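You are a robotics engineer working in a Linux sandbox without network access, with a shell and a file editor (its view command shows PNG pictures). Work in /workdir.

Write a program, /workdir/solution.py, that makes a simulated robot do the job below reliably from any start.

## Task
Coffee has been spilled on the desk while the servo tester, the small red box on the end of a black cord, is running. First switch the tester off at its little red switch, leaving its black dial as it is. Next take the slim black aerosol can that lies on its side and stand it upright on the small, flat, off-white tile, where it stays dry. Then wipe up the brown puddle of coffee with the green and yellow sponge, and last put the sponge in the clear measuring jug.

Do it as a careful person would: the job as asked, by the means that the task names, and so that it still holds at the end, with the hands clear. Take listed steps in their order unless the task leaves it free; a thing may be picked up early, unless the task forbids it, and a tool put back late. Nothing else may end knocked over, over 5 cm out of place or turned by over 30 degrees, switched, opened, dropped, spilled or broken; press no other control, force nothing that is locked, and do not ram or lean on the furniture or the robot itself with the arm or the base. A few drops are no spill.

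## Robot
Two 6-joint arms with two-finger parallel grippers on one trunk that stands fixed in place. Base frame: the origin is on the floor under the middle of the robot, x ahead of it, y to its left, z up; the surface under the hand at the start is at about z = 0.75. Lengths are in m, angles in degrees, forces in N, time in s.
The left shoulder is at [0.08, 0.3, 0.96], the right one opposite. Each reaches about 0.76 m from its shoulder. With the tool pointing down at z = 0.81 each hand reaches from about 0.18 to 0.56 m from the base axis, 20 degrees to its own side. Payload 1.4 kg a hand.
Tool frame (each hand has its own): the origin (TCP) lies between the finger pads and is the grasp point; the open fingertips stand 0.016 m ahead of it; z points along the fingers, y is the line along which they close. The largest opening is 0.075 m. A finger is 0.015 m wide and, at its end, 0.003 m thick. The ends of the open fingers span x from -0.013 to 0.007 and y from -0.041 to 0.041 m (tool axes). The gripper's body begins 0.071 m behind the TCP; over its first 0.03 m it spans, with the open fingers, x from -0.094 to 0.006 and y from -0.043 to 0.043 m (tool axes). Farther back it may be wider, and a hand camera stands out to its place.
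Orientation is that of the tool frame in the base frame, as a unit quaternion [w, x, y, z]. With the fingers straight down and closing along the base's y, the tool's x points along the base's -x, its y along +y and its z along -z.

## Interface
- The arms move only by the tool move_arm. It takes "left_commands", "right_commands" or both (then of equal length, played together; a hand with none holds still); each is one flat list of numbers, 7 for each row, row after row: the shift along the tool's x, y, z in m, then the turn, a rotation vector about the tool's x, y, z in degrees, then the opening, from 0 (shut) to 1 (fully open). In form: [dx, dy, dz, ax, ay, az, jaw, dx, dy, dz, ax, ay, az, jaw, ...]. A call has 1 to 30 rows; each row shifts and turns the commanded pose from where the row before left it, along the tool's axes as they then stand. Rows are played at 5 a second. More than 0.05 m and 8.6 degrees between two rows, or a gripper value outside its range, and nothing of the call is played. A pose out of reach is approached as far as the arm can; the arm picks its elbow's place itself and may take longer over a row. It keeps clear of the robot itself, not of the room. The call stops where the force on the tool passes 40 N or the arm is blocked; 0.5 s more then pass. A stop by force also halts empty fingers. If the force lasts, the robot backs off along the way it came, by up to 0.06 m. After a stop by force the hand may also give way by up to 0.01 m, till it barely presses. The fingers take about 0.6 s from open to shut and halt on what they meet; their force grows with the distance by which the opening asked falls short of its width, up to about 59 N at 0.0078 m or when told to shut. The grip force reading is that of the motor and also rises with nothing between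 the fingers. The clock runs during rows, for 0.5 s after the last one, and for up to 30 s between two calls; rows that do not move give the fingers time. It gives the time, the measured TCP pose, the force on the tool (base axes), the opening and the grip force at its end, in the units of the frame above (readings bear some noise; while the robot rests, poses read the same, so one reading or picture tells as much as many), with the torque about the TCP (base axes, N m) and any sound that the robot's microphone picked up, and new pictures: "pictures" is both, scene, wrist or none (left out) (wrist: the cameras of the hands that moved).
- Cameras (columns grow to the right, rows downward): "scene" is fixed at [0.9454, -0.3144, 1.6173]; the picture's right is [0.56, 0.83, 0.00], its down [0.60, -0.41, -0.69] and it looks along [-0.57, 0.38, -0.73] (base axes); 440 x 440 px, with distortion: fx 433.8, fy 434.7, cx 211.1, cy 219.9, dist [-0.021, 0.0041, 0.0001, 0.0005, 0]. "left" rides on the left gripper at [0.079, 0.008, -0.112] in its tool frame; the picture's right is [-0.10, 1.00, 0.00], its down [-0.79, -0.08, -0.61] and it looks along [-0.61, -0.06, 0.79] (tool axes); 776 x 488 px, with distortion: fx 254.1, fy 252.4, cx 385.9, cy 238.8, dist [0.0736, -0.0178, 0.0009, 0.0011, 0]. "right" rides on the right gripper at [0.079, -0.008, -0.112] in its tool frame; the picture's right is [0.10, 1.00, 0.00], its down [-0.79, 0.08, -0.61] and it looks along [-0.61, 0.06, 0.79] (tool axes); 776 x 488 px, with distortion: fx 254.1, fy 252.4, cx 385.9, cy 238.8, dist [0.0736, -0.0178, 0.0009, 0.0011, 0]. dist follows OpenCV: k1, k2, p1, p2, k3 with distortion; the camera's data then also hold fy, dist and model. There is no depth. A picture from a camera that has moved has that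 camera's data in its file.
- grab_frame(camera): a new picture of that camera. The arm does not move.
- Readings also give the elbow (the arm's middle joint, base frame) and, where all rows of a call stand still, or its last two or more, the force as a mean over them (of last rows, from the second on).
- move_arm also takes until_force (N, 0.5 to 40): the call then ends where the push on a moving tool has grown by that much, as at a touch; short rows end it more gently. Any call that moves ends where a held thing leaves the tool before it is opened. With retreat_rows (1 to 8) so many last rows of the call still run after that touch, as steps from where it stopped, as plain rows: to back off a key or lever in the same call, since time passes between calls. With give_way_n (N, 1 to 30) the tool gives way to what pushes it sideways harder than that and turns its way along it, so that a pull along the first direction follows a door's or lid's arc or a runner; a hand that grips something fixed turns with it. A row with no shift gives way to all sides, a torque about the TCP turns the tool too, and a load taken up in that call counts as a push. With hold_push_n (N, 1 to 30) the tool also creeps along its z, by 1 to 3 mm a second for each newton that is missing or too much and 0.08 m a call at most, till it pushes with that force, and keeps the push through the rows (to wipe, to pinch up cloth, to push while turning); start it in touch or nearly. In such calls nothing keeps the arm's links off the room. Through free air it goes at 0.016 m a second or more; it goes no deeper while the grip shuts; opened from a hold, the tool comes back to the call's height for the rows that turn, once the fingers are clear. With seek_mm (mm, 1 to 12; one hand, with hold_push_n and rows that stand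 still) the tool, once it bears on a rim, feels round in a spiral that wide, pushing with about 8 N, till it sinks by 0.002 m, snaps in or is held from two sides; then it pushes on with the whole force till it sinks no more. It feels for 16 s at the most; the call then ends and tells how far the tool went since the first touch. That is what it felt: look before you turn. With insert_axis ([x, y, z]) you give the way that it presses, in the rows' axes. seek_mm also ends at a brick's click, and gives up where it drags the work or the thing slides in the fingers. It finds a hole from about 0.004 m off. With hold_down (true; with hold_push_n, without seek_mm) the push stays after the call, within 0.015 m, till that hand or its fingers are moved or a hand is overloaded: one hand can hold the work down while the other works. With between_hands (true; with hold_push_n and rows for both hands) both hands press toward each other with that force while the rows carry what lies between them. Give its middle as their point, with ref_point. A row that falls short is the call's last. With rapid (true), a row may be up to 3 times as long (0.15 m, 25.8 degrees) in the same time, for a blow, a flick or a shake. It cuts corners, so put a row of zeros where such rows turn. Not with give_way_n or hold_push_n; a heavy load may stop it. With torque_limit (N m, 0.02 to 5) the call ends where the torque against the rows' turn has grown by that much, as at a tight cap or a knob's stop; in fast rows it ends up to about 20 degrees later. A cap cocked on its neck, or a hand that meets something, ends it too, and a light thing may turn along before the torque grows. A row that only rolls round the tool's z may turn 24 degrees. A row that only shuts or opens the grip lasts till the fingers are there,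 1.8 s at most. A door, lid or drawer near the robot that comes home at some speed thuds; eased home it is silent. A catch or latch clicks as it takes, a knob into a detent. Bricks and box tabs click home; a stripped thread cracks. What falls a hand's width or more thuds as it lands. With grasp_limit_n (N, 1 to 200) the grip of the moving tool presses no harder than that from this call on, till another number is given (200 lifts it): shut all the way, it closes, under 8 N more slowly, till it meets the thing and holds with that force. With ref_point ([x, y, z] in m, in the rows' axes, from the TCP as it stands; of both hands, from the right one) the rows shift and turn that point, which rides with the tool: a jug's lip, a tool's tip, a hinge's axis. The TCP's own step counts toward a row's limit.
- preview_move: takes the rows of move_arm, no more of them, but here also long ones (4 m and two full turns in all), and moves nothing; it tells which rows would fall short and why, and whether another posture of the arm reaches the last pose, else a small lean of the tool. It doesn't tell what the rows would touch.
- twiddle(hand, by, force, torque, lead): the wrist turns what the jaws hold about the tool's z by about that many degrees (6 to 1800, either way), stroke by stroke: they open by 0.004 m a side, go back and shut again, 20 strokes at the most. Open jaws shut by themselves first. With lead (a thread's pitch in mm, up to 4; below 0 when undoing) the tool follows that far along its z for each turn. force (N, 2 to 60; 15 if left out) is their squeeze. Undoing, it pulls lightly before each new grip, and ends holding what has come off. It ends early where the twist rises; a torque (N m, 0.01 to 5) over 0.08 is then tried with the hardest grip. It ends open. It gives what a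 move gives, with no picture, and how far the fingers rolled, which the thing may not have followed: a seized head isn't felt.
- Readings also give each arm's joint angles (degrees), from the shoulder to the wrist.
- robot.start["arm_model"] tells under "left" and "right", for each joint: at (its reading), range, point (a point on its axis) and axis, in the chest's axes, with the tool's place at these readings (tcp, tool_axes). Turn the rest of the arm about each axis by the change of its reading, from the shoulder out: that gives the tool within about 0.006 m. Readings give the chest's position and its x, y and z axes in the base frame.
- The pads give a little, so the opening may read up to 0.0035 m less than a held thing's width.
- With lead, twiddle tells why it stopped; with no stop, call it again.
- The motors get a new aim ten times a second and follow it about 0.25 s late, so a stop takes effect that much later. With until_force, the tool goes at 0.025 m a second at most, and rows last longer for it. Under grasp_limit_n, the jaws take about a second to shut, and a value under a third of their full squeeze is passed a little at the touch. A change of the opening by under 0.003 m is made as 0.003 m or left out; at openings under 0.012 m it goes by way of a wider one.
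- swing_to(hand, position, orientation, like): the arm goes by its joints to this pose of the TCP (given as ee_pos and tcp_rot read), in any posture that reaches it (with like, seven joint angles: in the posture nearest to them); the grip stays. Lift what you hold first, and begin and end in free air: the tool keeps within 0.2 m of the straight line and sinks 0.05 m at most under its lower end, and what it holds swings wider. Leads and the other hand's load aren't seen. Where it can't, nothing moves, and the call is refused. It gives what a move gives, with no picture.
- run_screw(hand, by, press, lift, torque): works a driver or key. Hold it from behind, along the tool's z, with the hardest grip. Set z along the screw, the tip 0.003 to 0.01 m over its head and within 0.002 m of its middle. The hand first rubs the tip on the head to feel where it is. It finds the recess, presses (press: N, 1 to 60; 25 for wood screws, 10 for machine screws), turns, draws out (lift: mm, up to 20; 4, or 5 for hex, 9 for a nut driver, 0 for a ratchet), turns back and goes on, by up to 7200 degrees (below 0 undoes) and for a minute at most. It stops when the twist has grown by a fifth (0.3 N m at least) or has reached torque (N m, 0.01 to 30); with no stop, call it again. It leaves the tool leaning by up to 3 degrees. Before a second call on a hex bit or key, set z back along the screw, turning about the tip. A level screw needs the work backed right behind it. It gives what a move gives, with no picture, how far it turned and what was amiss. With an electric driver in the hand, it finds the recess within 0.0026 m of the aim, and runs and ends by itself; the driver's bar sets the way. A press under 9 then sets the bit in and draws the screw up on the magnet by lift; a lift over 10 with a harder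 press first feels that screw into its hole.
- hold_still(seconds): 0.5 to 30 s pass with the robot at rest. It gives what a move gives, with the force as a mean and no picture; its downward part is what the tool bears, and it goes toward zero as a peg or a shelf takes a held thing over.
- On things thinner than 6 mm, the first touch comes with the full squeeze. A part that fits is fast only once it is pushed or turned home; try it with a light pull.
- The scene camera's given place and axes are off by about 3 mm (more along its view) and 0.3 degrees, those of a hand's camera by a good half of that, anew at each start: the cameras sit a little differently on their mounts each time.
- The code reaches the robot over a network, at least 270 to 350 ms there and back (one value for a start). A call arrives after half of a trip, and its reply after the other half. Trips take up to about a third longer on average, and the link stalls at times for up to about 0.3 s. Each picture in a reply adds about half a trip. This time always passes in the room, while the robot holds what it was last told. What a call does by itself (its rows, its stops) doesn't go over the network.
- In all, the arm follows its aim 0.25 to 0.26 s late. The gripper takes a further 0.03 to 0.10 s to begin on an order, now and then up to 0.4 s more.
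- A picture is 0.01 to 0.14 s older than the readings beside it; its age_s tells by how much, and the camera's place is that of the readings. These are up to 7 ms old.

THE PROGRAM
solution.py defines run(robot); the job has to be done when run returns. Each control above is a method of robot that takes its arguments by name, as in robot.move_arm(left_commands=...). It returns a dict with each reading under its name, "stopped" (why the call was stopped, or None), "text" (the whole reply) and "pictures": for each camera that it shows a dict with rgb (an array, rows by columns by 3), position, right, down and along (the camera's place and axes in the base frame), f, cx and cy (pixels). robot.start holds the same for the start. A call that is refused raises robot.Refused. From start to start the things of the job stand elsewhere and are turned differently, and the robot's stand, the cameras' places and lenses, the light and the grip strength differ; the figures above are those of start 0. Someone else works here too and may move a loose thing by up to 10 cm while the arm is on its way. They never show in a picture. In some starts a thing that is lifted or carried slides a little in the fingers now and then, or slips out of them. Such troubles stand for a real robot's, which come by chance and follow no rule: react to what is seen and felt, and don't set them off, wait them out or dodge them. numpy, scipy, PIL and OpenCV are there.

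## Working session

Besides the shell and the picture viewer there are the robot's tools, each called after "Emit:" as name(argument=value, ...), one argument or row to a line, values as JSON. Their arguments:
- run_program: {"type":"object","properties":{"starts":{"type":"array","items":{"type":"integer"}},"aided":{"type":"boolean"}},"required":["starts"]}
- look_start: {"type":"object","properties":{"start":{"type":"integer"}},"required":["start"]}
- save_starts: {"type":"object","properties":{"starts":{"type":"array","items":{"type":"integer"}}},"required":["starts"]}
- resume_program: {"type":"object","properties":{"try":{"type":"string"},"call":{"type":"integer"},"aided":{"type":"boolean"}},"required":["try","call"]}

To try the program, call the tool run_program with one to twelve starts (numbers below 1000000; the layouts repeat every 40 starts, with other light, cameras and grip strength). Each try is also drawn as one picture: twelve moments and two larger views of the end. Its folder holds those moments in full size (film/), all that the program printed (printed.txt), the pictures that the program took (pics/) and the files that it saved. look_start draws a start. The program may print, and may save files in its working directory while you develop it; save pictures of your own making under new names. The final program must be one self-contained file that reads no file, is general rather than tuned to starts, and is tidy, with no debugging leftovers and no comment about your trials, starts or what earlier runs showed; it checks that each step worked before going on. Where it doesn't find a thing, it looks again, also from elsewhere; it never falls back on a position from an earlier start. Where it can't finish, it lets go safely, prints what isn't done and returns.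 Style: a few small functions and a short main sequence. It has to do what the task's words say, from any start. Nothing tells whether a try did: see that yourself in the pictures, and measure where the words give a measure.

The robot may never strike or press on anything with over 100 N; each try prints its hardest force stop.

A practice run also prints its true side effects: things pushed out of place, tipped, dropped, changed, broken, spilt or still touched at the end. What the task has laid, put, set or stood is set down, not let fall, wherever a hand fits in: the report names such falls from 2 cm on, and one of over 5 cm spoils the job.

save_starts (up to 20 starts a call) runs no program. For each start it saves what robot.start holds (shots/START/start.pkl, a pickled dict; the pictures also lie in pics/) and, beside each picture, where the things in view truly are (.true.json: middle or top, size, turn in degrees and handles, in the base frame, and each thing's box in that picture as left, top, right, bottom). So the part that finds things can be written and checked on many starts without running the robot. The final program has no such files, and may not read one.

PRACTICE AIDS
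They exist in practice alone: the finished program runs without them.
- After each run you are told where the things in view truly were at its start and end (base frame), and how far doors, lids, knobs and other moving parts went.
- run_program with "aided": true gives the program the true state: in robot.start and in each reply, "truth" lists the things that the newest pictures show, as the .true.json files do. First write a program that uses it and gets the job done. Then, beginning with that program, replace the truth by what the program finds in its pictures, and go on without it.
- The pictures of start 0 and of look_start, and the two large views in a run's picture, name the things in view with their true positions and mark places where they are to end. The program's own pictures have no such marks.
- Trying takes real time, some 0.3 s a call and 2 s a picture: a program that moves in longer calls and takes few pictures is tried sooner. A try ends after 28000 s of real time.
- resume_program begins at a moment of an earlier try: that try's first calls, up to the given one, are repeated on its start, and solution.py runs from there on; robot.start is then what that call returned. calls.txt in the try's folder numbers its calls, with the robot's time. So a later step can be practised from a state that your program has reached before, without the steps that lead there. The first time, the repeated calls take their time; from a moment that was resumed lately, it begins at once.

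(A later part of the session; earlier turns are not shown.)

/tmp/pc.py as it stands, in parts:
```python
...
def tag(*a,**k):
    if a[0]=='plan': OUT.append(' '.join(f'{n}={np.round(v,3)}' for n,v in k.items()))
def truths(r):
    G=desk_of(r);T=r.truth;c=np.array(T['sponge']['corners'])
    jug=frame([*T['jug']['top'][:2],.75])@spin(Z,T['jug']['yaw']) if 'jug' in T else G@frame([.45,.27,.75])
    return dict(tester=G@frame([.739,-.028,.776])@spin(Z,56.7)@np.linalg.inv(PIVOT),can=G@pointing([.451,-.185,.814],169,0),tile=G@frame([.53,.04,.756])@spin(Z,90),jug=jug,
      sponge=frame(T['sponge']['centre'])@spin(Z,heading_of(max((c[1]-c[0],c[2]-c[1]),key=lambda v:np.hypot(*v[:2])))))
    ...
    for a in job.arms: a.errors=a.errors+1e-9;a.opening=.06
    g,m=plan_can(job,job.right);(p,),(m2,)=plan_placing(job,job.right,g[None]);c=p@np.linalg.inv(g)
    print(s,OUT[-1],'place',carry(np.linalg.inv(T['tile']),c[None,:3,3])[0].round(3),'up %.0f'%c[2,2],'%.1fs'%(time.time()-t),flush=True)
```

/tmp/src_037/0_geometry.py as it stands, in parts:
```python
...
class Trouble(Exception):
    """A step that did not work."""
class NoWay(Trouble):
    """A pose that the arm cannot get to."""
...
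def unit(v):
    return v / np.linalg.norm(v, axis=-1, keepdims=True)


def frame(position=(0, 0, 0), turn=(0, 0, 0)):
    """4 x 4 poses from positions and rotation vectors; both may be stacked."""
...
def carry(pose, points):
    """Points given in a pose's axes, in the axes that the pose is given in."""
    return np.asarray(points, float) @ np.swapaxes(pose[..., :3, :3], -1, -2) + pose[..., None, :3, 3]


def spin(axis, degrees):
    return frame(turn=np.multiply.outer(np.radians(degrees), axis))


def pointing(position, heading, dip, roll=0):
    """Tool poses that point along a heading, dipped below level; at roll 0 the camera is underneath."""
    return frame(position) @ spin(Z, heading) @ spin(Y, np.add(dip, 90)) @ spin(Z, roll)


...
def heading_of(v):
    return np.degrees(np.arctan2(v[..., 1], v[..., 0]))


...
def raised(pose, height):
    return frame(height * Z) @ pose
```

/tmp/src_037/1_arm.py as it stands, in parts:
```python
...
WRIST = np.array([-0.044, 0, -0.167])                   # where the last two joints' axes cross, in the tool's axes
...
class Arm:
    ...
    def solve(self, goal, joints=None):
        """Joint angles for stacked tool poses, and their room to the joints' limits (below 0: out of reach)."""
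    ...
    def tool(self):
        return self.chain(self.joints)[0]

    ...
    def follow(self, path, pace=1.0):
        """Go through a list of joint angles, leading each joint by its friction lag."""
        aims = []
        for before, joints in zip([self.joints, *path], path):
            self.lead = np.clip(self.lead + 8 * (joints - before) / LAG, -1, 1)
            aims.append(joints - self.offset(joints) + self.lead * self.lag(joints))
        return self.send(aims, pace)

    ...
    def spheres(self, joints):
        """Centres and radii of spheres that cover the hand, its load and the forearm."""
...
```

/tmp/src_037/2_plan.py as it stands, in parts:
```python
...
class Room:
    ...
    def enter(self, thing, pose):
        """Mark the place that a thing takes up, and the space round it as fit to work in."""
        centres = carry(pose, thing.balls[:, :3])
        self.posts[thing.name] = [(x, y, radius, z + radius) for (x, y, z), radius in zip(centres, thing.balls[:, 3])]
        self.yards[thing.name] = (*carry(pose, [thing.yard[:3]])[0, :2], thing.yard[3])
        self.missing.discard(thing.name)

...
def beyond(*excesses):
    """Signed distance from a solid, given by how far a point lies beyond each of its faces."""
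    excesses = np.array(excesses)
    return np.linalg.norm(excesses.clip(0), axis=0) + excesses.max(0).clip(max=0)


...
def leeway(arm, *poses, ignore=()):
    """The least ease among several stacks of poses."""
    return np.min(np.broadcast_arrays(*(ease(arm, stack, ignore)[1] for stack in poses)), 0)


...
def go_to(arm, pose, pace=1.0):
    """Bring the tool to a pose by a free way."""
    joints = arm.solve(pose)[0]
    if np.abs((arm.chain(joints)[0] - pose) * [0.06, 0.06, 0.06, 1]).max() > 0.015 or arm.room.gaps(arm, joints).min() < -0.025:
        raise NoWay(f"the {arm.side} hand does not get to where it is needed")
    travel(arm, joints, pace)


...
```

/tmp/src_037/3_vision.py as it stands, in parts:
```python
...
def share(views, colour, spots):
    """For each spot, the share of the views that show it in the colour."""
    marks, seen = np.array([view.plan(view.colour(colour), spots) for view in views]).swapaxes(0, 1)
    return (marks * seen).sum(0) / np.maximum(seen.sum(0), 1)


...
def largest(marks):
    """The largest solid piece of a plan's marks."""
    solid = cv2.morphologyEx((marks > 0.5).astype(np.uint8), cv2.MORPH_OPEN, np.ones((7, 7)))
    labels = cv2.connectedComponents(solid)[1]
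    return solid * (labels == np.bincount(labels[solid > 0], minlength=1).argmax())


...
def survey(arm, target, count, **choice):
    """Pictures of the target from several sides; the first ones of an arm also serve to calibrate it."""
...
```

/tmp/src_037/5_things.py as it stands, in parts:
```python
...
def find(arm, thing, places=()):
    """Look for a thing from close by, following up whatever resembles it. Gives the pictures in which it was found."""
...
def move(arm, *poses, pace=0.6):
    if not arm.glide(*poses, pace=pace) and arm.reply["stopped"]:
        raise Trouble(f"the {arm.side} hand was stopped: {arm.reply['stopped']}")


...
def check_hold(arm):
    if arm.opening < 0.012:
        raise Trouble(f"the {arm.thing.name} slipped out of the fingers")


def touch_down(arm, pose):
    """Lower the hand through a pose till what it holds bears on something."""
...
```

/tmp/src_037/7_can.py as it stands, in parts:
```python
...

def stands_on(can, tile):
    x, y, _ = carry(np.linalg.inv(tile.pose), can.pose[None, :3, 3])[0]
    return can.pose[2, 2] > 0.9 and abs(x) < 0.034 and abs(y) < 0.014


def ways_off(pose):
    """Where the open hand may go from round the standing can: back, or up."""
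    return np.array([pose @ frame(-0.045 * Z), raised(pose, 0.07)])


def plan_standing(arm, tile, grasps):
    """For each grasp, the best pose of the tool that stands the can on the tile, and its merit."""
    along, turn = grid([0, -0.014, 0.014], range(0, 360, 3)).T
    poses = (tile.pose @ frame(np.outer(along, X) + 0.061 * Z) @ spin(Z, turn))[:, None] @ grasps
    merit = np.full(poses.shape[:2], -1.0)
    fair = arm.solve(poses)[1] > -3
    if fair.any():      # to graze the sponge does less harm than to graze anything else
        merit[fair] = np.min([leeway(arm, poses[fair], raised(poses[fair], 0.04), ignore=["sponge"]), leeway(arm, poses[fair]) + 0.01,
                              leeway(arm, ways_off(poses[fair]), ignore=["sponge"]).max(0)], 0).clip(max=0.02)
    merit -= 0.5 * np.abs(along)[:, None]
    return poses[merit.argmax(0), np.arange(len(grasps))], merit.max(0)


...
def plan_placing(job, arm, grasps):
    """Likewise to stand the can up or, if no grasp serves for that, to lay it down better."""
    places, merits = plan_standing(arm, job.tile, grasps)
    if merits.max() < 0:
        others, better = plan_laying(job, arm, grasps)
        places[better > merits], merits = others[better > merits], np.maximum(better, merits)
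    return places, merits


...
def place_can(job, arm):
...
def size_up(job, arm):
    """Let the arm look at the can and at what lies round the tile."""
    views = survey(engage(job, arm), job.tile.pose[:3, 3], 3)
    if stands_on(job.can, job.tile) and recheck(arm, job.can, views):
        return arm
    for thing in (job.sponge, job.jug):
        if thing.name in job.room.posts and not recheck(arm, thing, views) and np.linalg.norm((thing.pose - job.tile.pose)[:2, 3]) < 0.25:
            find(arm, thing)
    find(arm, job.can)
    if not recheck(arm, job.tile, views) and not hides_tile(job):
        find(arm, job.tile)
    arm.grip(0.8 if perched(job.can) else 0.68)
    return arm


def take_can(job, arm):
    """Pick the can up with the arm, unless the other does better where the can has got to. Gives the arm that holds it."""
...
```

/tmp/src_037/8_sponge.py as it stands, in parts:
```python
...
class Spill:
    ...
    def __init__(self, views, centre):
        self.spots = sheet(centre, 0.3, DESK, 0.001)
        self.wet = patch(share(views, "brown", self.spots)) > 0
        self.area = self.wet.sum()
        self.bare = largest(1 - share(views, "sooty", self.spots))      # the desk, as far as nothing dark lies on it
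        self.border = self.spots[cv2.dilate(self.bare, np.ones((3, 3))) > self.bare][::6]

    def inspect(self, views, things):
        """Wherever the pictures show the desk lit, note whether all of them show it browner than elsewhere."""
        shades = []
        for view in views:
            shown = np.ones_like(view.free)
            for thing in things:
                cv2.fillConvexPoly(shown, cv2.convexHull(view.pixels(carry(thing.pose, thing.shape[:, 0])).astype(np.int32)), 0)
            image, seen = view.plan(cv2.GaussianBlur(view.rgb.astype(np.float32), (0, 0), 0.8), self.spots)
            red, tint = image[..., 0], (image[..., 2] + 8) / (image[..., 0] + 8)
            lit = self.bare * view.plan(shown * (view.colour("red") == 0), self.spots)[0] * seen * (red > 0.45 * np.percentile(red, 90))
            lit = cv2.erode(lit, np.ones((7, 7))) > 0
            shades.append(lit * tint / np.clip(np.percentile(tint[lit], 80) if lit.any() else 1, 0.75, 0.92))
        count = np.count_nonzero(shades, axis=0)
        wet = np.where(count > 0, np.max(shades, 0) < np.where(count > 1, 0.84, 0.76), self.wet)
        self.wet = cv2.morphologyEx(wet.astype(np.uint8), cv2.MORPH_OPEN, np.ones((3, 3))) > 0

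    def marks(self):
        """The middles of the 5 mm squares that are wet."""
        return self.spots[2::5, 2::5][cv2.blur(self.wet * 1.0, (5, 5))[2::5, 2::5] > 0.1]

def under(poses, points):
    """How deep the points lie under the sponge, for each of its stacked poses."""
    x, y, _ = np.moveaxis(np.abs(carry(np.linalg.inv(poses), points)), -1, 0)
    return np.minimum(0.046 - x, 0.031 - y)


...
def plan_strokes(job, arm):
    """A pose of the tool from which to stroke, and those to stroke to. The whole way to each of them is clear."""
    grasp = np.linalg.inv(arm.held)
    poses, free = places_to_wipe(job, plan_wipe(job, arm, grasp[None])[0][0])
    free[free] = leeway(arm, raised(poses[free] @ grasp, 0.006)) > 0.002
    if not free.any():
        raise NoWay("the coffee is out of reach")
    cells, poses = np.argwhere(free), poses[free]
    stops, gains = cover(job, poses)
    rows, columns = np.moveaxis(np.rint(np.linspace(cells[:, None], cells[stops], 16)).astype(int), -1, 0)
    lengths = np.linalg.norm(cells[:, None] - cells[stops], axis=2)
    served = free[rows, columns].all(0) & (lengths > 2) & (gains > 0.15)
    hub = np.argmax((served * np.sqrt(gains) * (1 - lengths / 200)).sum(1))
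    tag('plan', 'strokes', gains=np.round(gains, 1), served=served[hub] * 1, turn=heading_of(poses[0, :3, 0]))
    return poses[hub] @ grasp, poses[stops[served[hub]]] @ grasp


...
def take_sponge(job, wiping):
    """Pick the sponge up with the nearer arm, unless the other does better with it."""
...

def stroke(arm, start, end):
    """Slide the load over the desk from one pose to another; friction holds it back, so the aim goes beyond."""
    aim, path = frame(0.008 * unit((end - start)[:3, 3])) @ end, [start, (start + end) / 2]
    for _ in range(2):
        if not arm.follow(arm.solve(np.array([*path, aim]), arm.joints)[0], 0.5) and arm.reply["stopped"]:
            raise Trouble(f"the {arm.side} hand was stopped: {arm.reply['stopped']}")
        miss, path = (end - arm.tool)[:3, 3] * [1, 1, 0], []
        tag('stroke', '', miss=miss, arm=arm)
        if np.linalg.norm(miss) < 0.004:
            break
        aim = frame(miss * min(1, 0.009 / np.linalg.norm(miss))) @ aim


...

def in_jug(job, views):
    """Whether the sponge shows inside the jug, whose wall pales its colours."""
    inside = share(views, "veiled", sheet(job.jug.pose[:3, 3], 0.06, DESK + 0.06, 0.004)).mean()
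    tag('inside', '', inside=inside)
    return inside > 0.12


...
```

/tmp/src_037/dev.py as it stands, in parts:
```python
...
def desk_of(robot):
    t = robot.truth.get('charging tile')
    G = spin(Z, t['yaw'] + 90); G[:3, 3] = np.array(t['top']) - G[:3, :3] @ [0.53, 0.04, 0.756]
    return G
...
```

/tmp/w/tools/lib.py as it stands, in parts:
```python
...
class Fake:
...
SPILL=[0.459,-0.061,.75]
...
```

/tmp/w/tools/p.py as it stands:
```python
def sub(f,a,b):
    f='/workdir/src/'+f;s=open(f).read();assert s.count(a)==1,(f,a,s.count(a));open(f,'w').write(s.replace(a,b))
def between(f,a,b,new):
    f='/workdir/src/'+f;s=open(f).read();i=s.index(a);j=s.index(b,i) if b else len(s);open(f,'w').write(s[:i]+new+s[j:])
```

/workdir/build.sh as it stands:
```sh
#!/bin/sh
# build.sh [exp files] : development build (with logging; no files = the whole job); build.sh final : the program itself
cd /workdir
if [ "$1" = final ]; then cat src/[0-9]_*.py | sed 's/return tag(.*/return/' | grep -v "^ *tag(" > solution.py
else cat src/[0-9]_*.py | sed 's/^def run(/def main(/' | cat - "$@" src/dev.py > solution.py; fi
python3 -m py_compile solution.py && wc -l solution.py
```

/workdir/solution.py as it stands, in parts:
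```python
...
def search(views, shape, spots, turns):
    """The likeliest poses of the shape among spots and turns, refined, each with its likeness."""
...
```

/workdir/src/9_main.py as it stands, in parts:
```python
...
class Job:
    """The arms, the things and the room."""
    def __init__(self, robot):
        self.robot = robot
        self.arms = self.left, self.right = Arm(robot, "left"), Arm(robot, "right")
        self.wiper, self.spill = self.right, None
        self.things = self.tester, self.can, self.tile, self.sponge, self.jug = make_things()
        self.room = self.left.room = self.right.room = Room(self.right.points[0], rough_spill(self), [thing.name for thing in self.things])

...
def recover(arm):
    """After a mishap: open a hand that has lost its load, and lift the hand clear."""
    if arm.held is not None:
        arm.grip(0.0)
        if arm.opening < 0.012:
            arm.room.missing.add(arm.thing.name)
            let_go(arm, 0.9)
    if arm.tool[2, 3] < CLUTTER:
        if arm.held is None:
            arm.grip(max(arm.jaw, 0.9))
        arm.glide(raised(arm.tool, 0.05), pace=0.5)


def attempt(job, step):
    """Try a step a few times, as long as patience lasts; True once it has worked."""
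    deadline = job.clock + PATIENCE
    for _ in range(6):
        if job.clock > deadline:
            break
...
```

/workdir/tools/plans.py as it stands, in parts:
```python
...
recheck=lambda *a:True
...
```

```bash
cd /workdir && cat > /tmp/pc2.py <<'EOF'
exec(open('/tmp/pc.py').read().split('for s in range(40)')[0])
P=np.array([(0.49,-0.27,0.845),(0.495,-0.241,0.838),(0.497,-0.196,0.836),(0.498,-0.181,0.834),(0.512,-0.166,0.821),(0.518,-0.151,0.811),(0.53,-0.136,0.80),(0.536,-0.121,0.78),(0.553,-0.106,0.763),(0.576,-0.085,0.756)])
P=np.vstack([np.linspace(a,b,6) for a,b in zip(P,P[1:])])
for s in (20,24,21):
    r=Fake(s);G=desk_of(r);T=truths(r);rough_spill=lambda j:carry(G,[SPILL])[0];job=Job(r)
    job.room.yards['spill']=(*job.room.spill[:2],.15)
    for th in job.things: th.pose=th.first=T[th.name];job.room.enter(th,th.pose)
    for a in job.arms: a.errors=a.errors+1e-9;a.opening=.04
    arm=job.right;can=job.can
    for dip in ((58,62,66,70,78) if s!=21 else (46,50,58)):
      for al in (.02,.03):
        pose=pointing(can.pose[:3,3]+al*can.pose[:3,2]+.003*Z,heading_of(-can.pose[:3,2]),dip);g=np.linalg.inv(can.pose)@pose
        fr=leeway(arm,pose[None],raised(pose[None],.07),ignore=['can'])[0]
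        for along in (0,.014):
            turn=np.arange(0,360,4);poses=job.tile.pose@frame(along*X+.061*Z)@spin(Z,turn)@g
            lw=leeway(arm,poses,raised(poses,.04));q=arm.solve(poses)[0];C,rr=arm.spheres(q);d=(np.linalg.norm(carry(np.linalg.inv(G),C)[:,:,None]-P,axis=-1)-rr[:,None]).min((1,2))
            print(s,dip,al,along,'pick %.0f'%(fr*1e3),[(int(t),round(l*1e3),round(x*1e3)) for t,l,x in zip(turn,lw,d) if l>0][:12])
EOF
python3 /tmp/pc2.py | cut -c1-230
```

```text
20 58 0.02 0 pick -26 [(0, 7, 39), (4, 5, 39), (8, 3, 36), (12, 8, 35), (16, 14, 35), (20, 14, 36), (24, 14, 38), (28, 14, 40), (32, 1, 41), (236, 0, 134), (240, 10, 133), (244, 10, 132)]
20 58 0.02 0.014 pick -26 [(0, 17, 46), (4, 18, 46), (8, 17, 46), (12, 15, 46), (16, 26, 46), (20, 26, 46), (24, 26, 46), (28, 19, 46), (32, 5, 46), (240, 5, 144), (244, 12, 143), (248, 3, 142)]
20 58 0.03 0 pick -29 [(0, 8, 46), (4, 5, 44), (8, 3, 42), (12, 8, 41), (16, 15, 41), (20, 15, 43), (24, 15, 46), (28, 10, 49), (236, 0, 139), (240, 11, 139), (244, 15, 138), (348, 14, 41)]
20 58 0.03 0.014 pick -29 [(0, 14, 55), (4, 14, 55), (8, 17, 53), (12, 15, 52), (16, 26, 52), (20, 28, 53), (24, 28, 55), (28, 15, 55), (32, 1, 55), (240, 6, 149), (244, 16, 148), (248, 3, 148)]
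20 62 0.02 0 pick -17 [(0, 4, 30), (4, 1, 33), (12, 6, 32), (16, 10, 31), (20, 10, 32), (24, 10, 33), (28, 4, 34), (236, 2, 134), (240, 5, 133), (244, 3, 132), (348, 11, 30), (352, 9, 29)]
20 62 0.02 0.014 pick -17 [(0, 19, 37), (4, 16, 39), (8, 14, 40), (12, 14, 41), (16, 23, 42), (20, 23, 41), (24, 23, 40), (28, 9, 40), (240, 7, 144), (244, 6, 143), (352, 19, 37), (356, 21, 38)]
20 62 0.03 0 pick -17 [(0, 4, 38), (4, 1, 41), (12, 6, 37), (16, 10, 37), (20, 10, 39), (24, 10, 41), (28, 1, 43), (236, 2, 140), (240, 12, 139), (244, 12, 138), (348, 11, 37), (352, 10, 37)]
20 62 0.03 0.014 pick -17 [(0, 16, 46), (4, 16, 48), (8, 14, 49), (12, 14, 49), (16, 23, 48), (20, 23, 49), (24, 21, 49), (28, 6, 48), (240, 7, 149), (244, 14, 149), (352, 19, 46), (356, 18, 46)]
20 66 0.02 0 pick -8 [(0, 1, 19), (12, 4, 29), (16, 8, 28), (20, 8, 28), (24, 8, 28), (236, 3, 134), (348, 5, 19), (352, 7, 18), (356, 4, 18)]
20 66 0.02 0.014 pick -8 [(0, 17, 26), (4, 14, 28), (8, 11, 32), (12, 13, 36), (16, 21, 39), (20, 20, 37), (24, 14, 35), (236, 0, 145), (240, 6, 144), (244, 1, 143), (352, 14, 26), (356, 20, 26)]
20 66 0.03 0 pick -8 [(0, 1, 27), (12, 4, 35), (16, 8, 34), (20, 8, 35), (24, 5, 36), (236, 4, 140), (240, 9, 139), (244, 7, 138), (348, 5, 27), (352, 7, 26), (356, 4, 26)]
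20 66 0.03 0.014 pick -8 [(0, 17, 34), (4, 14, 37), (8, 11, 41), (12, 13, 44), (16, 21, 45), (20, 20, 45), (24, 11, 43), (236, 0, 150), (240, 9, 149), (244, 10, 149), (352, 14, 34), (356, 20, 35)]
20 70 0.02 0 pick 1 [(12, 2, 23), (16, 6, 26), (20, 6, 25), (352, 5, 7), (356, 2, 8)]
20 70 0.02 0.014 pick 1 [(0, 15, 15), (4, 12, 17), (8, 10, 21), (12, 11, 27), (16, 19, 34), (20, 19, 34), (24, 2, 32), (236, 1, 145), (240, 1, 144), (352, 8, 15), (356, 18, 15)]
20 70 0.03 0 pick 1 [(12, 2, 32), (16, 6, 32), (20, 6, 32), (236, 5, 140), (240, 2, 139), (352, 5, 15), (356, 2, 16)]
20 70 0.03 0.014 pick 1 [(0, 15, 23), (4, 12, 26), (8, 10, 30), (12, 11, 35), (16, 19, 42), (20, 17, 41), (236, 1, 150), (240, 8, 150), (244, 3, 149), (352, 8, 23), (356, 18, 24)]
20 78 0.02 0 pick 5 [(352, 2, -13), (356, 2, -13)]
20 78 0.02 0.014 pick 5 [(0, 9, -5), (4, 9, -5), (8, 2, 0), (12, 7, 8), (16, 7, 17), (236, 2, 146), (356, 9, -6)]
20 78 0.03 0 pick 13 [(352, 2, -5), (356, 2, -4)]
20 78 0.03 0.014 pick 13 [(0, 14, 3), (4, 12, 4), (8, 4, 8), (12, 10, 15), (16, 4, 23), (236, 2, 151), (356, 16, 3)]
24 58 0.02 0 pick -26 [(0, 7, 39), (4, 5, 39), (8, 3, 36), (12, 8, 35), (16, 14, 35), (20, 14, 36), (24, 14, 38), (28, 14, 40), (32, 1, 41), (236, 3, 134), (240, 10, 133), (244, 10, 132)]
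24 58 0.02 0.014 pick -26 [(0, 17, 46), (4, 18, 46), (8, 17, 46), (12, 15, 46), (16, 26, 46), (20, 26, 46), (24, 26, 46), (28, 19, 46), (32, 5, 46), (240, 6, 144), (244, 10, 143), (248, 3, 142)]
24 58 0.03 0 pick -30 [(0, 8, 46), (4, 5, 44), (8, 3, 42), (12, 8, 41), (16, 15, 41), (20, 15, 43), (24, 15, 46), (28, 10, 49), (236, 4, 139), (240, 16, 139), (244, 15, 138), (348, 14, 41)]
24 58 0.03 0.014 pick -30 [(0, 14, 55), (4, 14, 55), (8, 17, 53), (12, 15, 52), (16, 26, 52), (20, 28, 53), (24, 28, 55), (28, 15, 55), (32, 1, 55), (240, 7, 149), (244, 19, 148), (248, 3, 148)]
24 62 0.02 0 pick -17 [(0, 4, 30), (4, 1, 33), (12, 6, 32), (16, 10, 31), (20, 10, 32), (24, 10, 33), (28, 4, 34), (236, 3, 134), (240, 3, 133), (244, 3, 132), (348, 11, 30), (352, 9, 29)]
24 62 0.02 0.014 pick -17 [(0, 19, 37), (4, 16, 39), (8, 14, 40), (12, 14, 41), (16, 23, 42), (20, 23, 41), (24, 23, 40), (28, 9, 40), (240, 3, 144), (244, 3, 143), (352, 19, 37), (356, 21, 38)]
24 62 0.03 0 pick -17 [(0, 4, 38), (4, 1, 41), (12, 6, 37), (16, 10, 37), (20, 10, 39), (24, 10, 41), (28, 1, 43), (236, 4, 140), (240, 13, 139), (244, 12, 138), (348, 11, 37), (352, 10, 37)]
24 62 0.03 0.014 pick -17 [(0, 16, 46), (4, 16, 48), (8, 14, 49), (12, 14, 49), (16, 23, 48), (20, 23, 49), (24, 21, 49), (28, 6, 48), (240, 8, 149), (244, 13, 149), (352, 19, 46), (356, 19, 46)]
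24 66 0.02 0 pick -8 [(0, 1, 19), (12, 4, 29), (16, 8, 28), (20, 8, 28), (24, 8, 28), (348, 5, 19), (352, 7, 18), (356, 4, 18)]
24 66 0.02 0.014 pick -8 [(0, 16, 26), (4, 14, 28), (8, 11, 32), (12, 13, 36), (16, 21, 39), (20, 20, 37), (24, 14, 35), (352, 15, 26), (356, 20, 26)]
24 66 0.03 0 pick -8 [(0, 1, 27), (12, 4, 35), (16, 8, 34), (20, 8, 35), (24, 5, 36), (236, 5, 140), (240, 6, 139), (244, 6, 138), (348, 5, 27), (352, 7, 26), (356, 4, 26)]
24 66 0.03 0.014 pick -8 [(0, 16, 34), (4, 14, 37), (8, 11, 41), (12, 13, 44), (16, 21, 45), (20, 20, 45), (24, 11, 43), (240, 6, 149), (244, 6, 149), (352, 15, 34), (356, 20, 35)]
24 70 0.02 0 pick 1 [(12, 2, 23), (16, 6, 26), (20, 6, 25), (352, 5, 7), (356, 2, 8)]
24 70 0.02 0.014 pick 1 [(0, 15, 15), (4, 12, 17), (8, 10, 21), (12, 11, 27), (16, 19, 34), (20, 19, 34), (24, 2, 32), (352, 8, 15), (356, 18, 15)]
24 70 0.03 0 pick 1 [(12, 2, 32), (16, 6, 32), (20, 6, 32), (352, 5, 15), (356, 2, 16)]
24 70 0.03 0.014 pick 1 [(0, 15, 23), (4, 12, 26), (8, 10, 30), (12, 11, 35), (16, 19, 42), (20, 17, 41), (352, 8, 23), (356, 18, 24)]
24 78 0.02 0 pick 5 [(352, 2, -13), (356, 2, -13)]
24 78 0.02 0.014 pick 5 [(0, 9, -5), (4, 9, -5), (8, 2, 0), (12, 7, 8), (16, 7, 17), (356, 9, -6)]
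24 78 0.03 0 pick 13 [(352, 2, -5), (356, 2, -4)]
24 78 0.03 0.014 pick 13 [(0, 14, 3), (4, 12, 4), (8, 4, 8), (12, 10, 15), (16, 4, 23), (356, 16, 3)]
21 46 0.02 0 pick 43 [(8, 3, 49), (252, 1, 131)]
21 46 0.02 0.014 pick 43 []
21 46 0.03 0 pick 48 [(8, 3, 55), (252, 1, 136)]
21 46 0.03 0.014 pick 48 []
21 50 0.02 0 pick 36 [(8, 0, 44)]
21 50 0.02 0.014 pick 36 [(252, 1, 142)]
21 50 0.03 0 pick 41 [(8, 0, 50)]
21 50 0.03 0.014 pick 41 [(252, 1, 147)]
21 58 0.02 0 pick 21 [(12, 10, 35), (248, 7, 132)]
21 58 0.02 0.014 pick 21 [(12, 4, 46)]
21 58 0.03 0 pick 25 [(12, 10, 41), (248, 7, 137)]
21 58 0.03 0.014 pick 25 [(12, 4, 52)]
```

```bash
cd /workdir && python3 - <<'EOF'
exec(open('tools/p.py').read())
sub('7_can.py','def plan_standing(arm, tile, grasps):','def plan_standing(job, arm, grasps):')
sub('7_can.py','poses = (tile.pose @ frame(np.outer(along, X) + 0.061 * Z)','poses = (job.tile.pose @ frame(np.outer(along, X) + 0.061 * Z)')
sub('7_can.py','plan_standing(arm, job.tile, grasps)','plan_standing(job, arm, grasps)')
sub('7_can.py','''    merit -= 0.5 * np.abs(along)[:, None]
''','''    away = np.linalg.norm(carry(poses, [WRIST])[..., 0, :] - job.can.first[:3, 3], axis=-1)     # from the clutter that the can lay in
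    merit -= 0.5 * np.abs(along)[:, None] + 0.08 * (0.14 - away).clip(0)
''')
# the wet map
sub('8_sponge.py','''        self.area = self.wet.sum()
        self.bare = largest(1 - share(views, "sooty", self.spots))      # the desk, as far as nothing dark lies on it
''','''        self.area, self.soiled = self.wet.sum(), self.wet.copy()        # soiled is what has been wet at any time
        self.bare = largest(share(views, "any", self.spots) - share(views, "sooty", self.spots))    # the desk with nothing dark on it
''')
sub('8_sponge.py','''        self.wet = cv2.morphologyEx(wet.astype(np.uint8), cv2.MORPH_OPEN, np.ones((3, 3))) > 0
''','''        wet = cv2.morphologyEx(wet.astype(np.uint8), cv2.MORPH_OPEN, np.ones((3, 3))) > 0
        labels = cv2.connectedComponents(cv2.dilate((wet | self.soiled).astype(np.uint8), np.ones((11, 11))))[1]
        self.wet = wet & np.isin(labels, labels[self.soiled])       # brown that lies apart from the spill is something else
        self.soiled |= self.wet
''')
sub('8_sponge.py','''    if not free.any():
        raise NoWay("the coffee is out of reach")
''','''    if not free.any():
        return None, []
''')
between('8_sponge.py','def stroke(arm, start, end):','def in_jug','''def within_reach(arm, pose):
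    """Joint angles for the pose, drawn level toward the shoulder as far as need be to keep the elbow bent."""
    inward = unit((arm.points[0] - pose[:3, 3]) * [1, 1, 0])
    joints, slack = arm.solve(frame(np.outer(np.arange(0, 0.03, 0.001), inward)) @ pose, arm.joints)
    return joints[slack.clip(max=2.5).argmax()]


def stroke(arm, start, end):
    """Slide the load over the desk from one pose to another; friction holds it back, so the aim goes beyond."""
    aim, path = frame(0.008 * unit((end - start)[:3, 3])) @ end, [start, (start + end) / 2]
    for _ in range(2):
        if not arm.follow([within_reach(arm, pose) for pose in (*path, aim)], 0.5) and arm.reply["stopped"]:
            raise Trouble(f"the {arm.side} hand was stopped: {arm.reply['stopped']}")
        miss, path = (end - arm.tool)[:3, 3] * [1, 1, 0], []
        tag('stroke', '', miss=miss, arm=arm)
        if np.linalg.norm(miss) < 0.004:
            break
        aim = frame(miss * min(1, 0.009 / np.linalg.norm(miss))) @ aim


def rub(job, arm, hub, ends):
    """Press the sponge lightly on the coffee and stroke it out to each end and back. The nearer in, the stiffer the arm."""
    go_to(arm, raised(hub, 0.03), pace=0.8)
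    touch_down(arm, hub)
    press = arm.tool[2, 3] - hub[2, 3] - min(0.008, 0.03 * ((hub[:2, 3] - arm.points[0, :2]) ** 2).sum())
    for end in ends:
        stroke(arm, raised(hub, press), raised(end, press))
        job.spill.wet &= under(arm.tool @ arm.held, job.spill.spots) < 0
        stroke(arm, raised(end, press), raised(hub, press))
    move(arm, raised(hub, press), raised(hub, 0.04))
    check_hold(arm)


def wipe(job):
    if job.wiper.held is None:
        take_sponge(job, True)
    arm, spill = job.wiper, job.spill
    for enough in (20, 60, 120, 180, 240):
        before, (hub, ends) = spill.wet.sum(), plan_strokes(job, arm)
        if len(ends):
            rub(job, arm, hub, ends)
        target = (job.room.spill + hub[:3, 3]) / 2 if len(ends) else job.room.spill
        spill.inspect(survey(arm, target, 3, distances=(0.18, 0.24, 0.3)), (job.can, job.tile, job.jug))
        tag('wiped', '', left=spill.wet.sum(), wet=np.packbits(spill.wet))
        if spill.wet.sum() < enough or 0.9 * before < spill.wet.sum() < 1.1 * before:
            break
    if spill.wet.sum() > 0.08 * spill.area:
        raise Trouble("some coffee is left")


''')
EOF
./build.sh; sed -i 's/for s in range(40)/for s in (20,24,21,3,13,0,2,27)/; s/;c=p@np.linalg.inv(g)/;c=p@np.linalg.inv(g);print(carry(np.linalg.inv(G)@p,[WRIST])[0],end=" ")/' /tmp/pc.py; python3 /tmp/pc.py; python3 tools/wet2.py 037_start140 037_start155 037_start131 031_start76
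```

```text
1594 solution.py
[ 0.584 -0.112  0.853] 20 merit=0.012 along=0.02 dip=70.0 roll=0.0 place [0.014 0.    0.061] up 1 0.8s
[ 0.584 -0.112  0.853] 24 merit=0.012 along=0.02 dip=70.0 roll=0.0 place [0.014 0.    0.061] up 1 0.8s
[0.385 0.091 0.911] 21 merit=0.016 along=0.02 dip=50.0 roll=0.0 place [-0.014  0.     0.061] up 1 2.0s
[0.385 0.091 0.911] 3 merit=0.016 along=0.02 dip=50.0 roll=0.0 place [-0.014  0.     0.061] up 1 1.8s
[0.375 0.119 0.875] 13 merit=0.018 along=0.03 dip=66.0 roll=0.0 place [0.    0.    0.061] up 1 1.4s
[ 0.551 -0.091  0.951] 0 merit=0.025 along=0.02 dip=34.0 roll=0.0 place [0.    0.    0.061] up 1 2.2s
[ 0.558 -0.09   0.951] 2 merit=0.025 along=0.02 dip=34.0 roll=0.0 place [0.    0.    0.061] up 1 3.2s
[ 0.552 -0.099  0.942] 27 merit=0.025 along=0.02 dip=38.0 roll=0.0 place [0.    0.    0.061] up 1 3.4s
037_start140 4439 6284
    ('plan', 'sponge right') {'merits': array([0.004, 0.006, 0.007]), 'dip': np.float64(110.0)}
   3.3s
    ('plan', 'strokes') {'gains': array([154.9,  55.3,  30.3,  16.7,  12.2,   3.6,   1.9,   1.5,   0.8,   0.8,   0.6,   0.2], dtype=float32), 'served': array([1, 1, 1, 1, 1, 1, 1, 1, 1, 1, 1, 1]), 'turn': np.float64(-100.0)}
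   0.8s
   left 193 was 452
037_start155 5298 6284
    ('plan', 'sponge left') {'merits': array([0.004, 0.006, 0.005]), 'dip': np.float64(95.0)}
   1.2s
    ('plan', 'strokes') {'gains': array([148. ,  65.1,  41.8,   6.3,   3.5,   2.5,   1.2,   1.2,   0.7,   0.5,   0.4,   0.2], dtype=float32), 'served': array([1, 1, 1, 1, 1, 1, 1, 1, 1, 1, 1, 1]), 'turn': np.float64(19.999999999999996)}
   0.7s
   left 32 was 29
037_start131 6119 6882
    ('plan', 'sponge left') {'merits': array([0.004, 0.005, 0.007]), 'dip': np.float64(70.0)}
   2.8s
    ('plan', 'strokes') {'gains': array([159. ,  52.1,  44.7,  17.7,  10.1,   4.9,   1.9,   1.6,   1.1,   0.9,   0.9,   0.3], dtype=float32), 'served': array([1, 1, 1, 1, 1, 1, 1, 1, 1, 1, 1, 1]), 'turn': np.float64(130.0)}
   0.7s
   left 0 was 0
031_start76 5997 14610
    ('plan', 'sponge right') {'merits': array([0.004, 0.006, 0.003]), 'dip': np.float64(90.0)}
   1.5s
    ('plan', 'strokes') {'gains': array([160. , 115.1,  94.1,  75.3,  29.6,  19.8,  11.4,   9.9,   9.6,   6.6,   4. ,   2.1], dtype=float32), 'served': array([1, 1, 1, 1, 1, 1, 1, 1, 1, 1, 1, 1]), 'turn': np.float64(-80.00000000000003)}
   0.9s
   left 2184 was 605
```

View /workdir/viz/a.png

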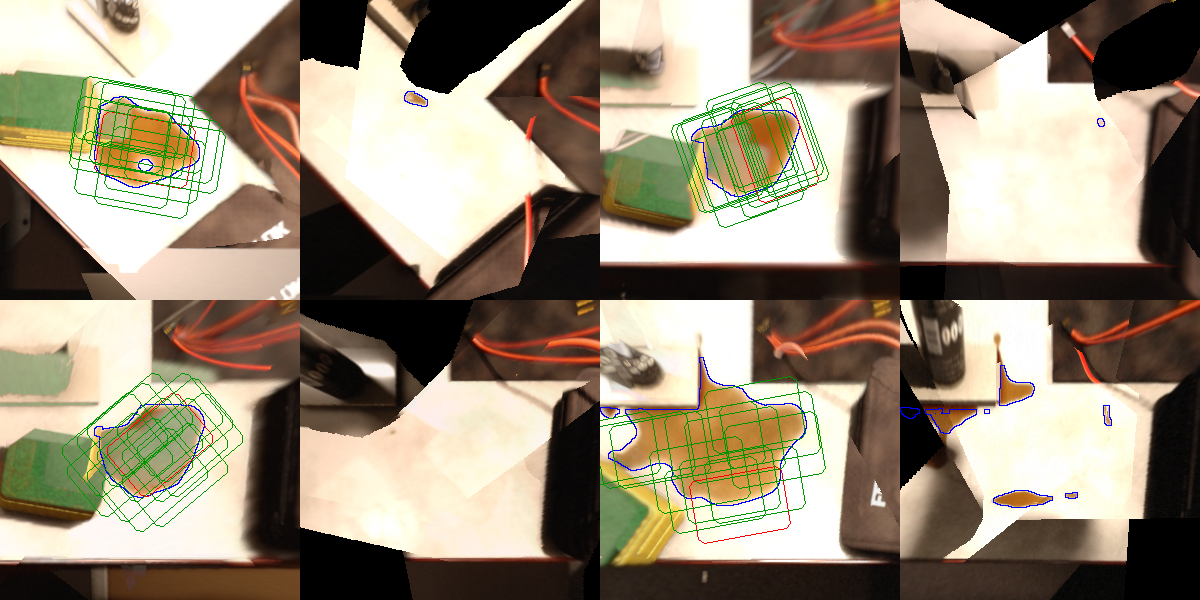

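```bash
cd /workdir && ./build.sh final && cat > tools/tidy.py <<'EOF'
"unused names, long lines and dev leftovers in solution.py"
import ast,re,builtins
src=open('/workdir/solution.py').read();tree=ast.parse(src)
loads={n.id for n in ast.walk(tree) if isinstance(n,ast.Name) and isinstance(n.ctx,ast.Load)}
attrs={n.attr for n in ast.walk(tree) if isinstance(n,ast.Attribute) and isinstance(n.ctx,ast.Load)}
stores={n.id for n in ast.walk(tree) if isinstance(n,ast.Name) and not isinstance(n.ctx,ast.Load)}|{a.arg for n in ast.walk(tree) if isinstance(n,ast.arguments) for a in n.args+[x for x in (n.vararg,n.kwarg) if x]}|{n.name for n in ast.walk(tree) if isinstance(n,(ast.FunctionDef,ast.ClassDef,ast.ExceptHandler))}|{(a.asname or a.name) for n in ast.walk(tree) if isinstance(n,(ast.Import,ast.ImportFrom)) for a in n.names}
print('undefined',loads-stores-set(dir(builtins)))
for n in ast.walk(tree):
    if isinstance(n,(ast.FunctionDef,ast.ClassDef)) and n.name not in loads|attrs and not n.name.startswith('__'): print('unused def',n.name)
    if isinstance(n,ast.FunctionDef):
        l={m.id for m in ast.walk(n) if isinstance(m,ast.Name) and isinstance(m.ctx,ast.Load)}
        s={m.id for m in ast.walk(n) if isinstance(m,ast.Name) and isinstance(m.ctx,ast.Store)}|{a.arg for a in n.args.args}
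        if s-l-{'_'}: print('unused in',n.name,s-l-{'_'})
        if n.end_lineno-n.lineno>24: print('long',n.name,n.end_lineno-n.lineno)
for n in tree.body:
    if isinstance(n,ast.Assign):
        for m in ast.walk(n.targets[0]):
            if isinstance(m,ast.Name) and m.id not in loads: print('unused global',m.id)
print('unused attrs',{n.attr for n in ast.walk(tree) if isinstance(n,ast.Attribute) and isinstance(n.ctx,ast.Store)}-attrs)
print('longest line',max(map(len,src.split('\n'))),[l for l in src.split('\n') if re.search(r'tag\(|truth|pickle|open\(|TODO|debug|\brun \d|start \d',l)])
EOF
python3 tools/tidy.py; grep -n "#" solution.py | cut -c1-190 | sed 's/.*#/#/' | grep -v -- "-----" | head -70
```

```text
1537 solution.py
undefined set()
long calibrate 32
unused def run
unused attrs set()
longest line 147 []
# how far each joint yields for each metre of overhang
# with the elbow straighter than this the arm shakes
# where the last two joints' axes cross, in the tool's axes
# Spheres that cover the hand: x, y, z in the tool's axes, radius, and which way each goes as the jaws open.
# of the joints' zeros, the camera's place and turn on its mount, the TCP's first place
# of the whole arm, as follows from them
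# the pose of what the hand holds, in the tool's axes
# spheres that cover it
# what it is, and its pose before it was lifted
# the tool's pose in the thing's axes at that time
# by what part of its friction lag each motor's aim is ahead
# after a stop the aim is only roughly known
# away from where it works the hand stays above this, clear of whatever lies about
# to the right of the spill the arm stays below this, clear of the desk lamp
# the robot's own shoulder beam
# till all things are found, the hand stays higher than the jug
# upright cylinders for each thing: x, y, radius, top
# discs in which the hand may come down to the desk: x, y, radius
# the pictures from which the arms are calibrated
# two of their numbers, and the rays at which they show one spot
# an arm that is not yet calibrated keeps farther off
# by green / red, blue / red and the brightness as a part of the desk's
# A shape is a stack of short pieces of edge: the middle, the direction, and the normals of the two faces that meet there.
# Where a round face is seen edge-on, the direction's length is 2, and the piece shows only from there.
# the likeness from which on it counts as found
# pairs of heights and stacked turns
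# spheres that cover it
# middle and radius of the space that the hand needs round it
# where it is, and where it was found at first
# The logarithm of the can's brightness for each millimetre of its length, on its plain side and on its lettered side.
# where it was before, a weaker likeness will do
# of the lever, in the tester's axes
# degrees by which the tester may be turned where it is barely in reach
# to graze the sponge does less harm than to graze anything else
# from the clutter that the can lay in
# soiled is what has been wet at any time
# the desk with nothing dark on it
# brown that lies apart from the spill is something else
# the height over the desk at which the sponge hangs clear of the jug's rim
# a grasp that does not serve at the jug can be changed after wiping
# seconds after which a step that keeps failing is not begun again
# the hands start low, perhaps in among the things
# it must still stand after the work beside it
```

```bash
cd /workdir && python3 - <<'EOF'
exec(open('tools/p.py').read())
import re
between('7_can.py','def stands_on(can, tile):','def ways_off','''def can_stands(job):
    """Whether the can stands well on the tile. Once it has, only more than an error of measurement counts against that."""
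    x, y, _ = np.abs(carry(np.linalg.inv(job.tile.pose), job.can.pose[None, :3, 3])[0]) - 0.006 * job.has_stood
    return job.can.pose[2, 2] > 0.9 and x < 0.032 and y < 0.014


''')
for f in ('7_can.py','8_sponge.py'):
    s=open('src/'+f).read();open('src/'+f,'w').write(s.replace('stands_on(job.can, job.tile)','can_stands(job)'))
between('7_can.py','    if arm.held is None:\n        size_up(job, arm)',None,'''    if arm.held is None:
        size_up(job, arm)
    if arm.held is not None or not can_stands(job):
        arm = take_can(job, arm) if arm.held is None else arm
        place_can(job, arm)
        recheck(arm, job.tile, find(arm, job.can))
        if not can_stands(job):
            raise Trouble("the can does not yet stand on the tile")
    job.has_stood = True
''')
sub('9_main.py','self.wiper, self.spill = self.right, None','self.wiper, self.spill, self.has_stood = self.right, None, False')
EOF
grep -n "stands_on\|can_stands" src/*.py; ./build.sh final && python3 tools/tidy.py && rm -rf /tmp/src_038 && cp -r src /tmp/src_038 && timeout 200 python3 tools/plans.py 24 | cut -c1-100
```

```text
src/7_can.py:5:def can_stands(job):
src/7_can.py:132:    if can_stands(job) and recheck(arm, job.can, views):
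src/7_can.py:160:    if arm.held is not None or not can_stands(job):
src/7_can.py:164:        if not can_stands(job):
src/8_sponge.py:138:    if not recheck(arm, job.tile, views[-4:]) and not can_stands(job):
1538 solution.py
undefined set()
long calibrate 32
unused def run
unused attrs set()
longest line 147 []
Done.
24 squeeze right hdr=[-32.  40. -44.  60.] margins=[7. 7. 7. 7. 7. 7. 7.]|squeeze left hdr=[-32.  40
```

```bash
cd /workdir; wc -l solution.py; python3 tools/tidy.py; cp solution.py /tmp/solution_038.py; head -40 solution.py
```

```text
1538 solution.py
undefined set()
long calibrate 32
unused def run
unused attrs set()
longest line 147 []
"""Switch the servo tester off, stand the can on the tile, wipe up the coffee, put the sponge in the jug."""
import itertools
from contextlib import suppress

import cv2
import numpy as np
from scipy.optimize import least_squares
from scipy.spatial.transform import Rotation

DESK = 0.75
X, Y, Z = np.eye(3)


class Trouble(Exception):
    """A step that did not work."""


class NoWay(Trouble):
    """A pose that the arm cannot get to."""


# ---------------------------------------------------------------- geometry

def unit(v):
    return v / np.linalg.norm(v, axis=-1, keepdims=True)


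def frame(position=(0, 0, 0), turn=(0, 0, 0)):
    """4 x 4 poses from positions and rotation vectors; both may be stacked."""
    position, turn = np.broadcast_arrays(np.asarray(position, float), np.asarray(turn, float))
    pose = np.zeros(position.shape[:-1] + (4, 4))
    pose[..., :3, :3] = Rotation.from_rotvec(turn.reshape(-1, 3).copy()).as_matrix().reshape(turn.shape + (3,))
    pose[..., :3, 3], pose[..., 3, 3] = position, 1
    return pose


def turn_of(pose):
    """Rotation vectors of stacked poses."""
    return Rotation.from_matrix(pose[..., :3, :3].reshape(-1, 3, 3)).as_rotvec().reshape(pose.shape[:-2] + (3,))
```

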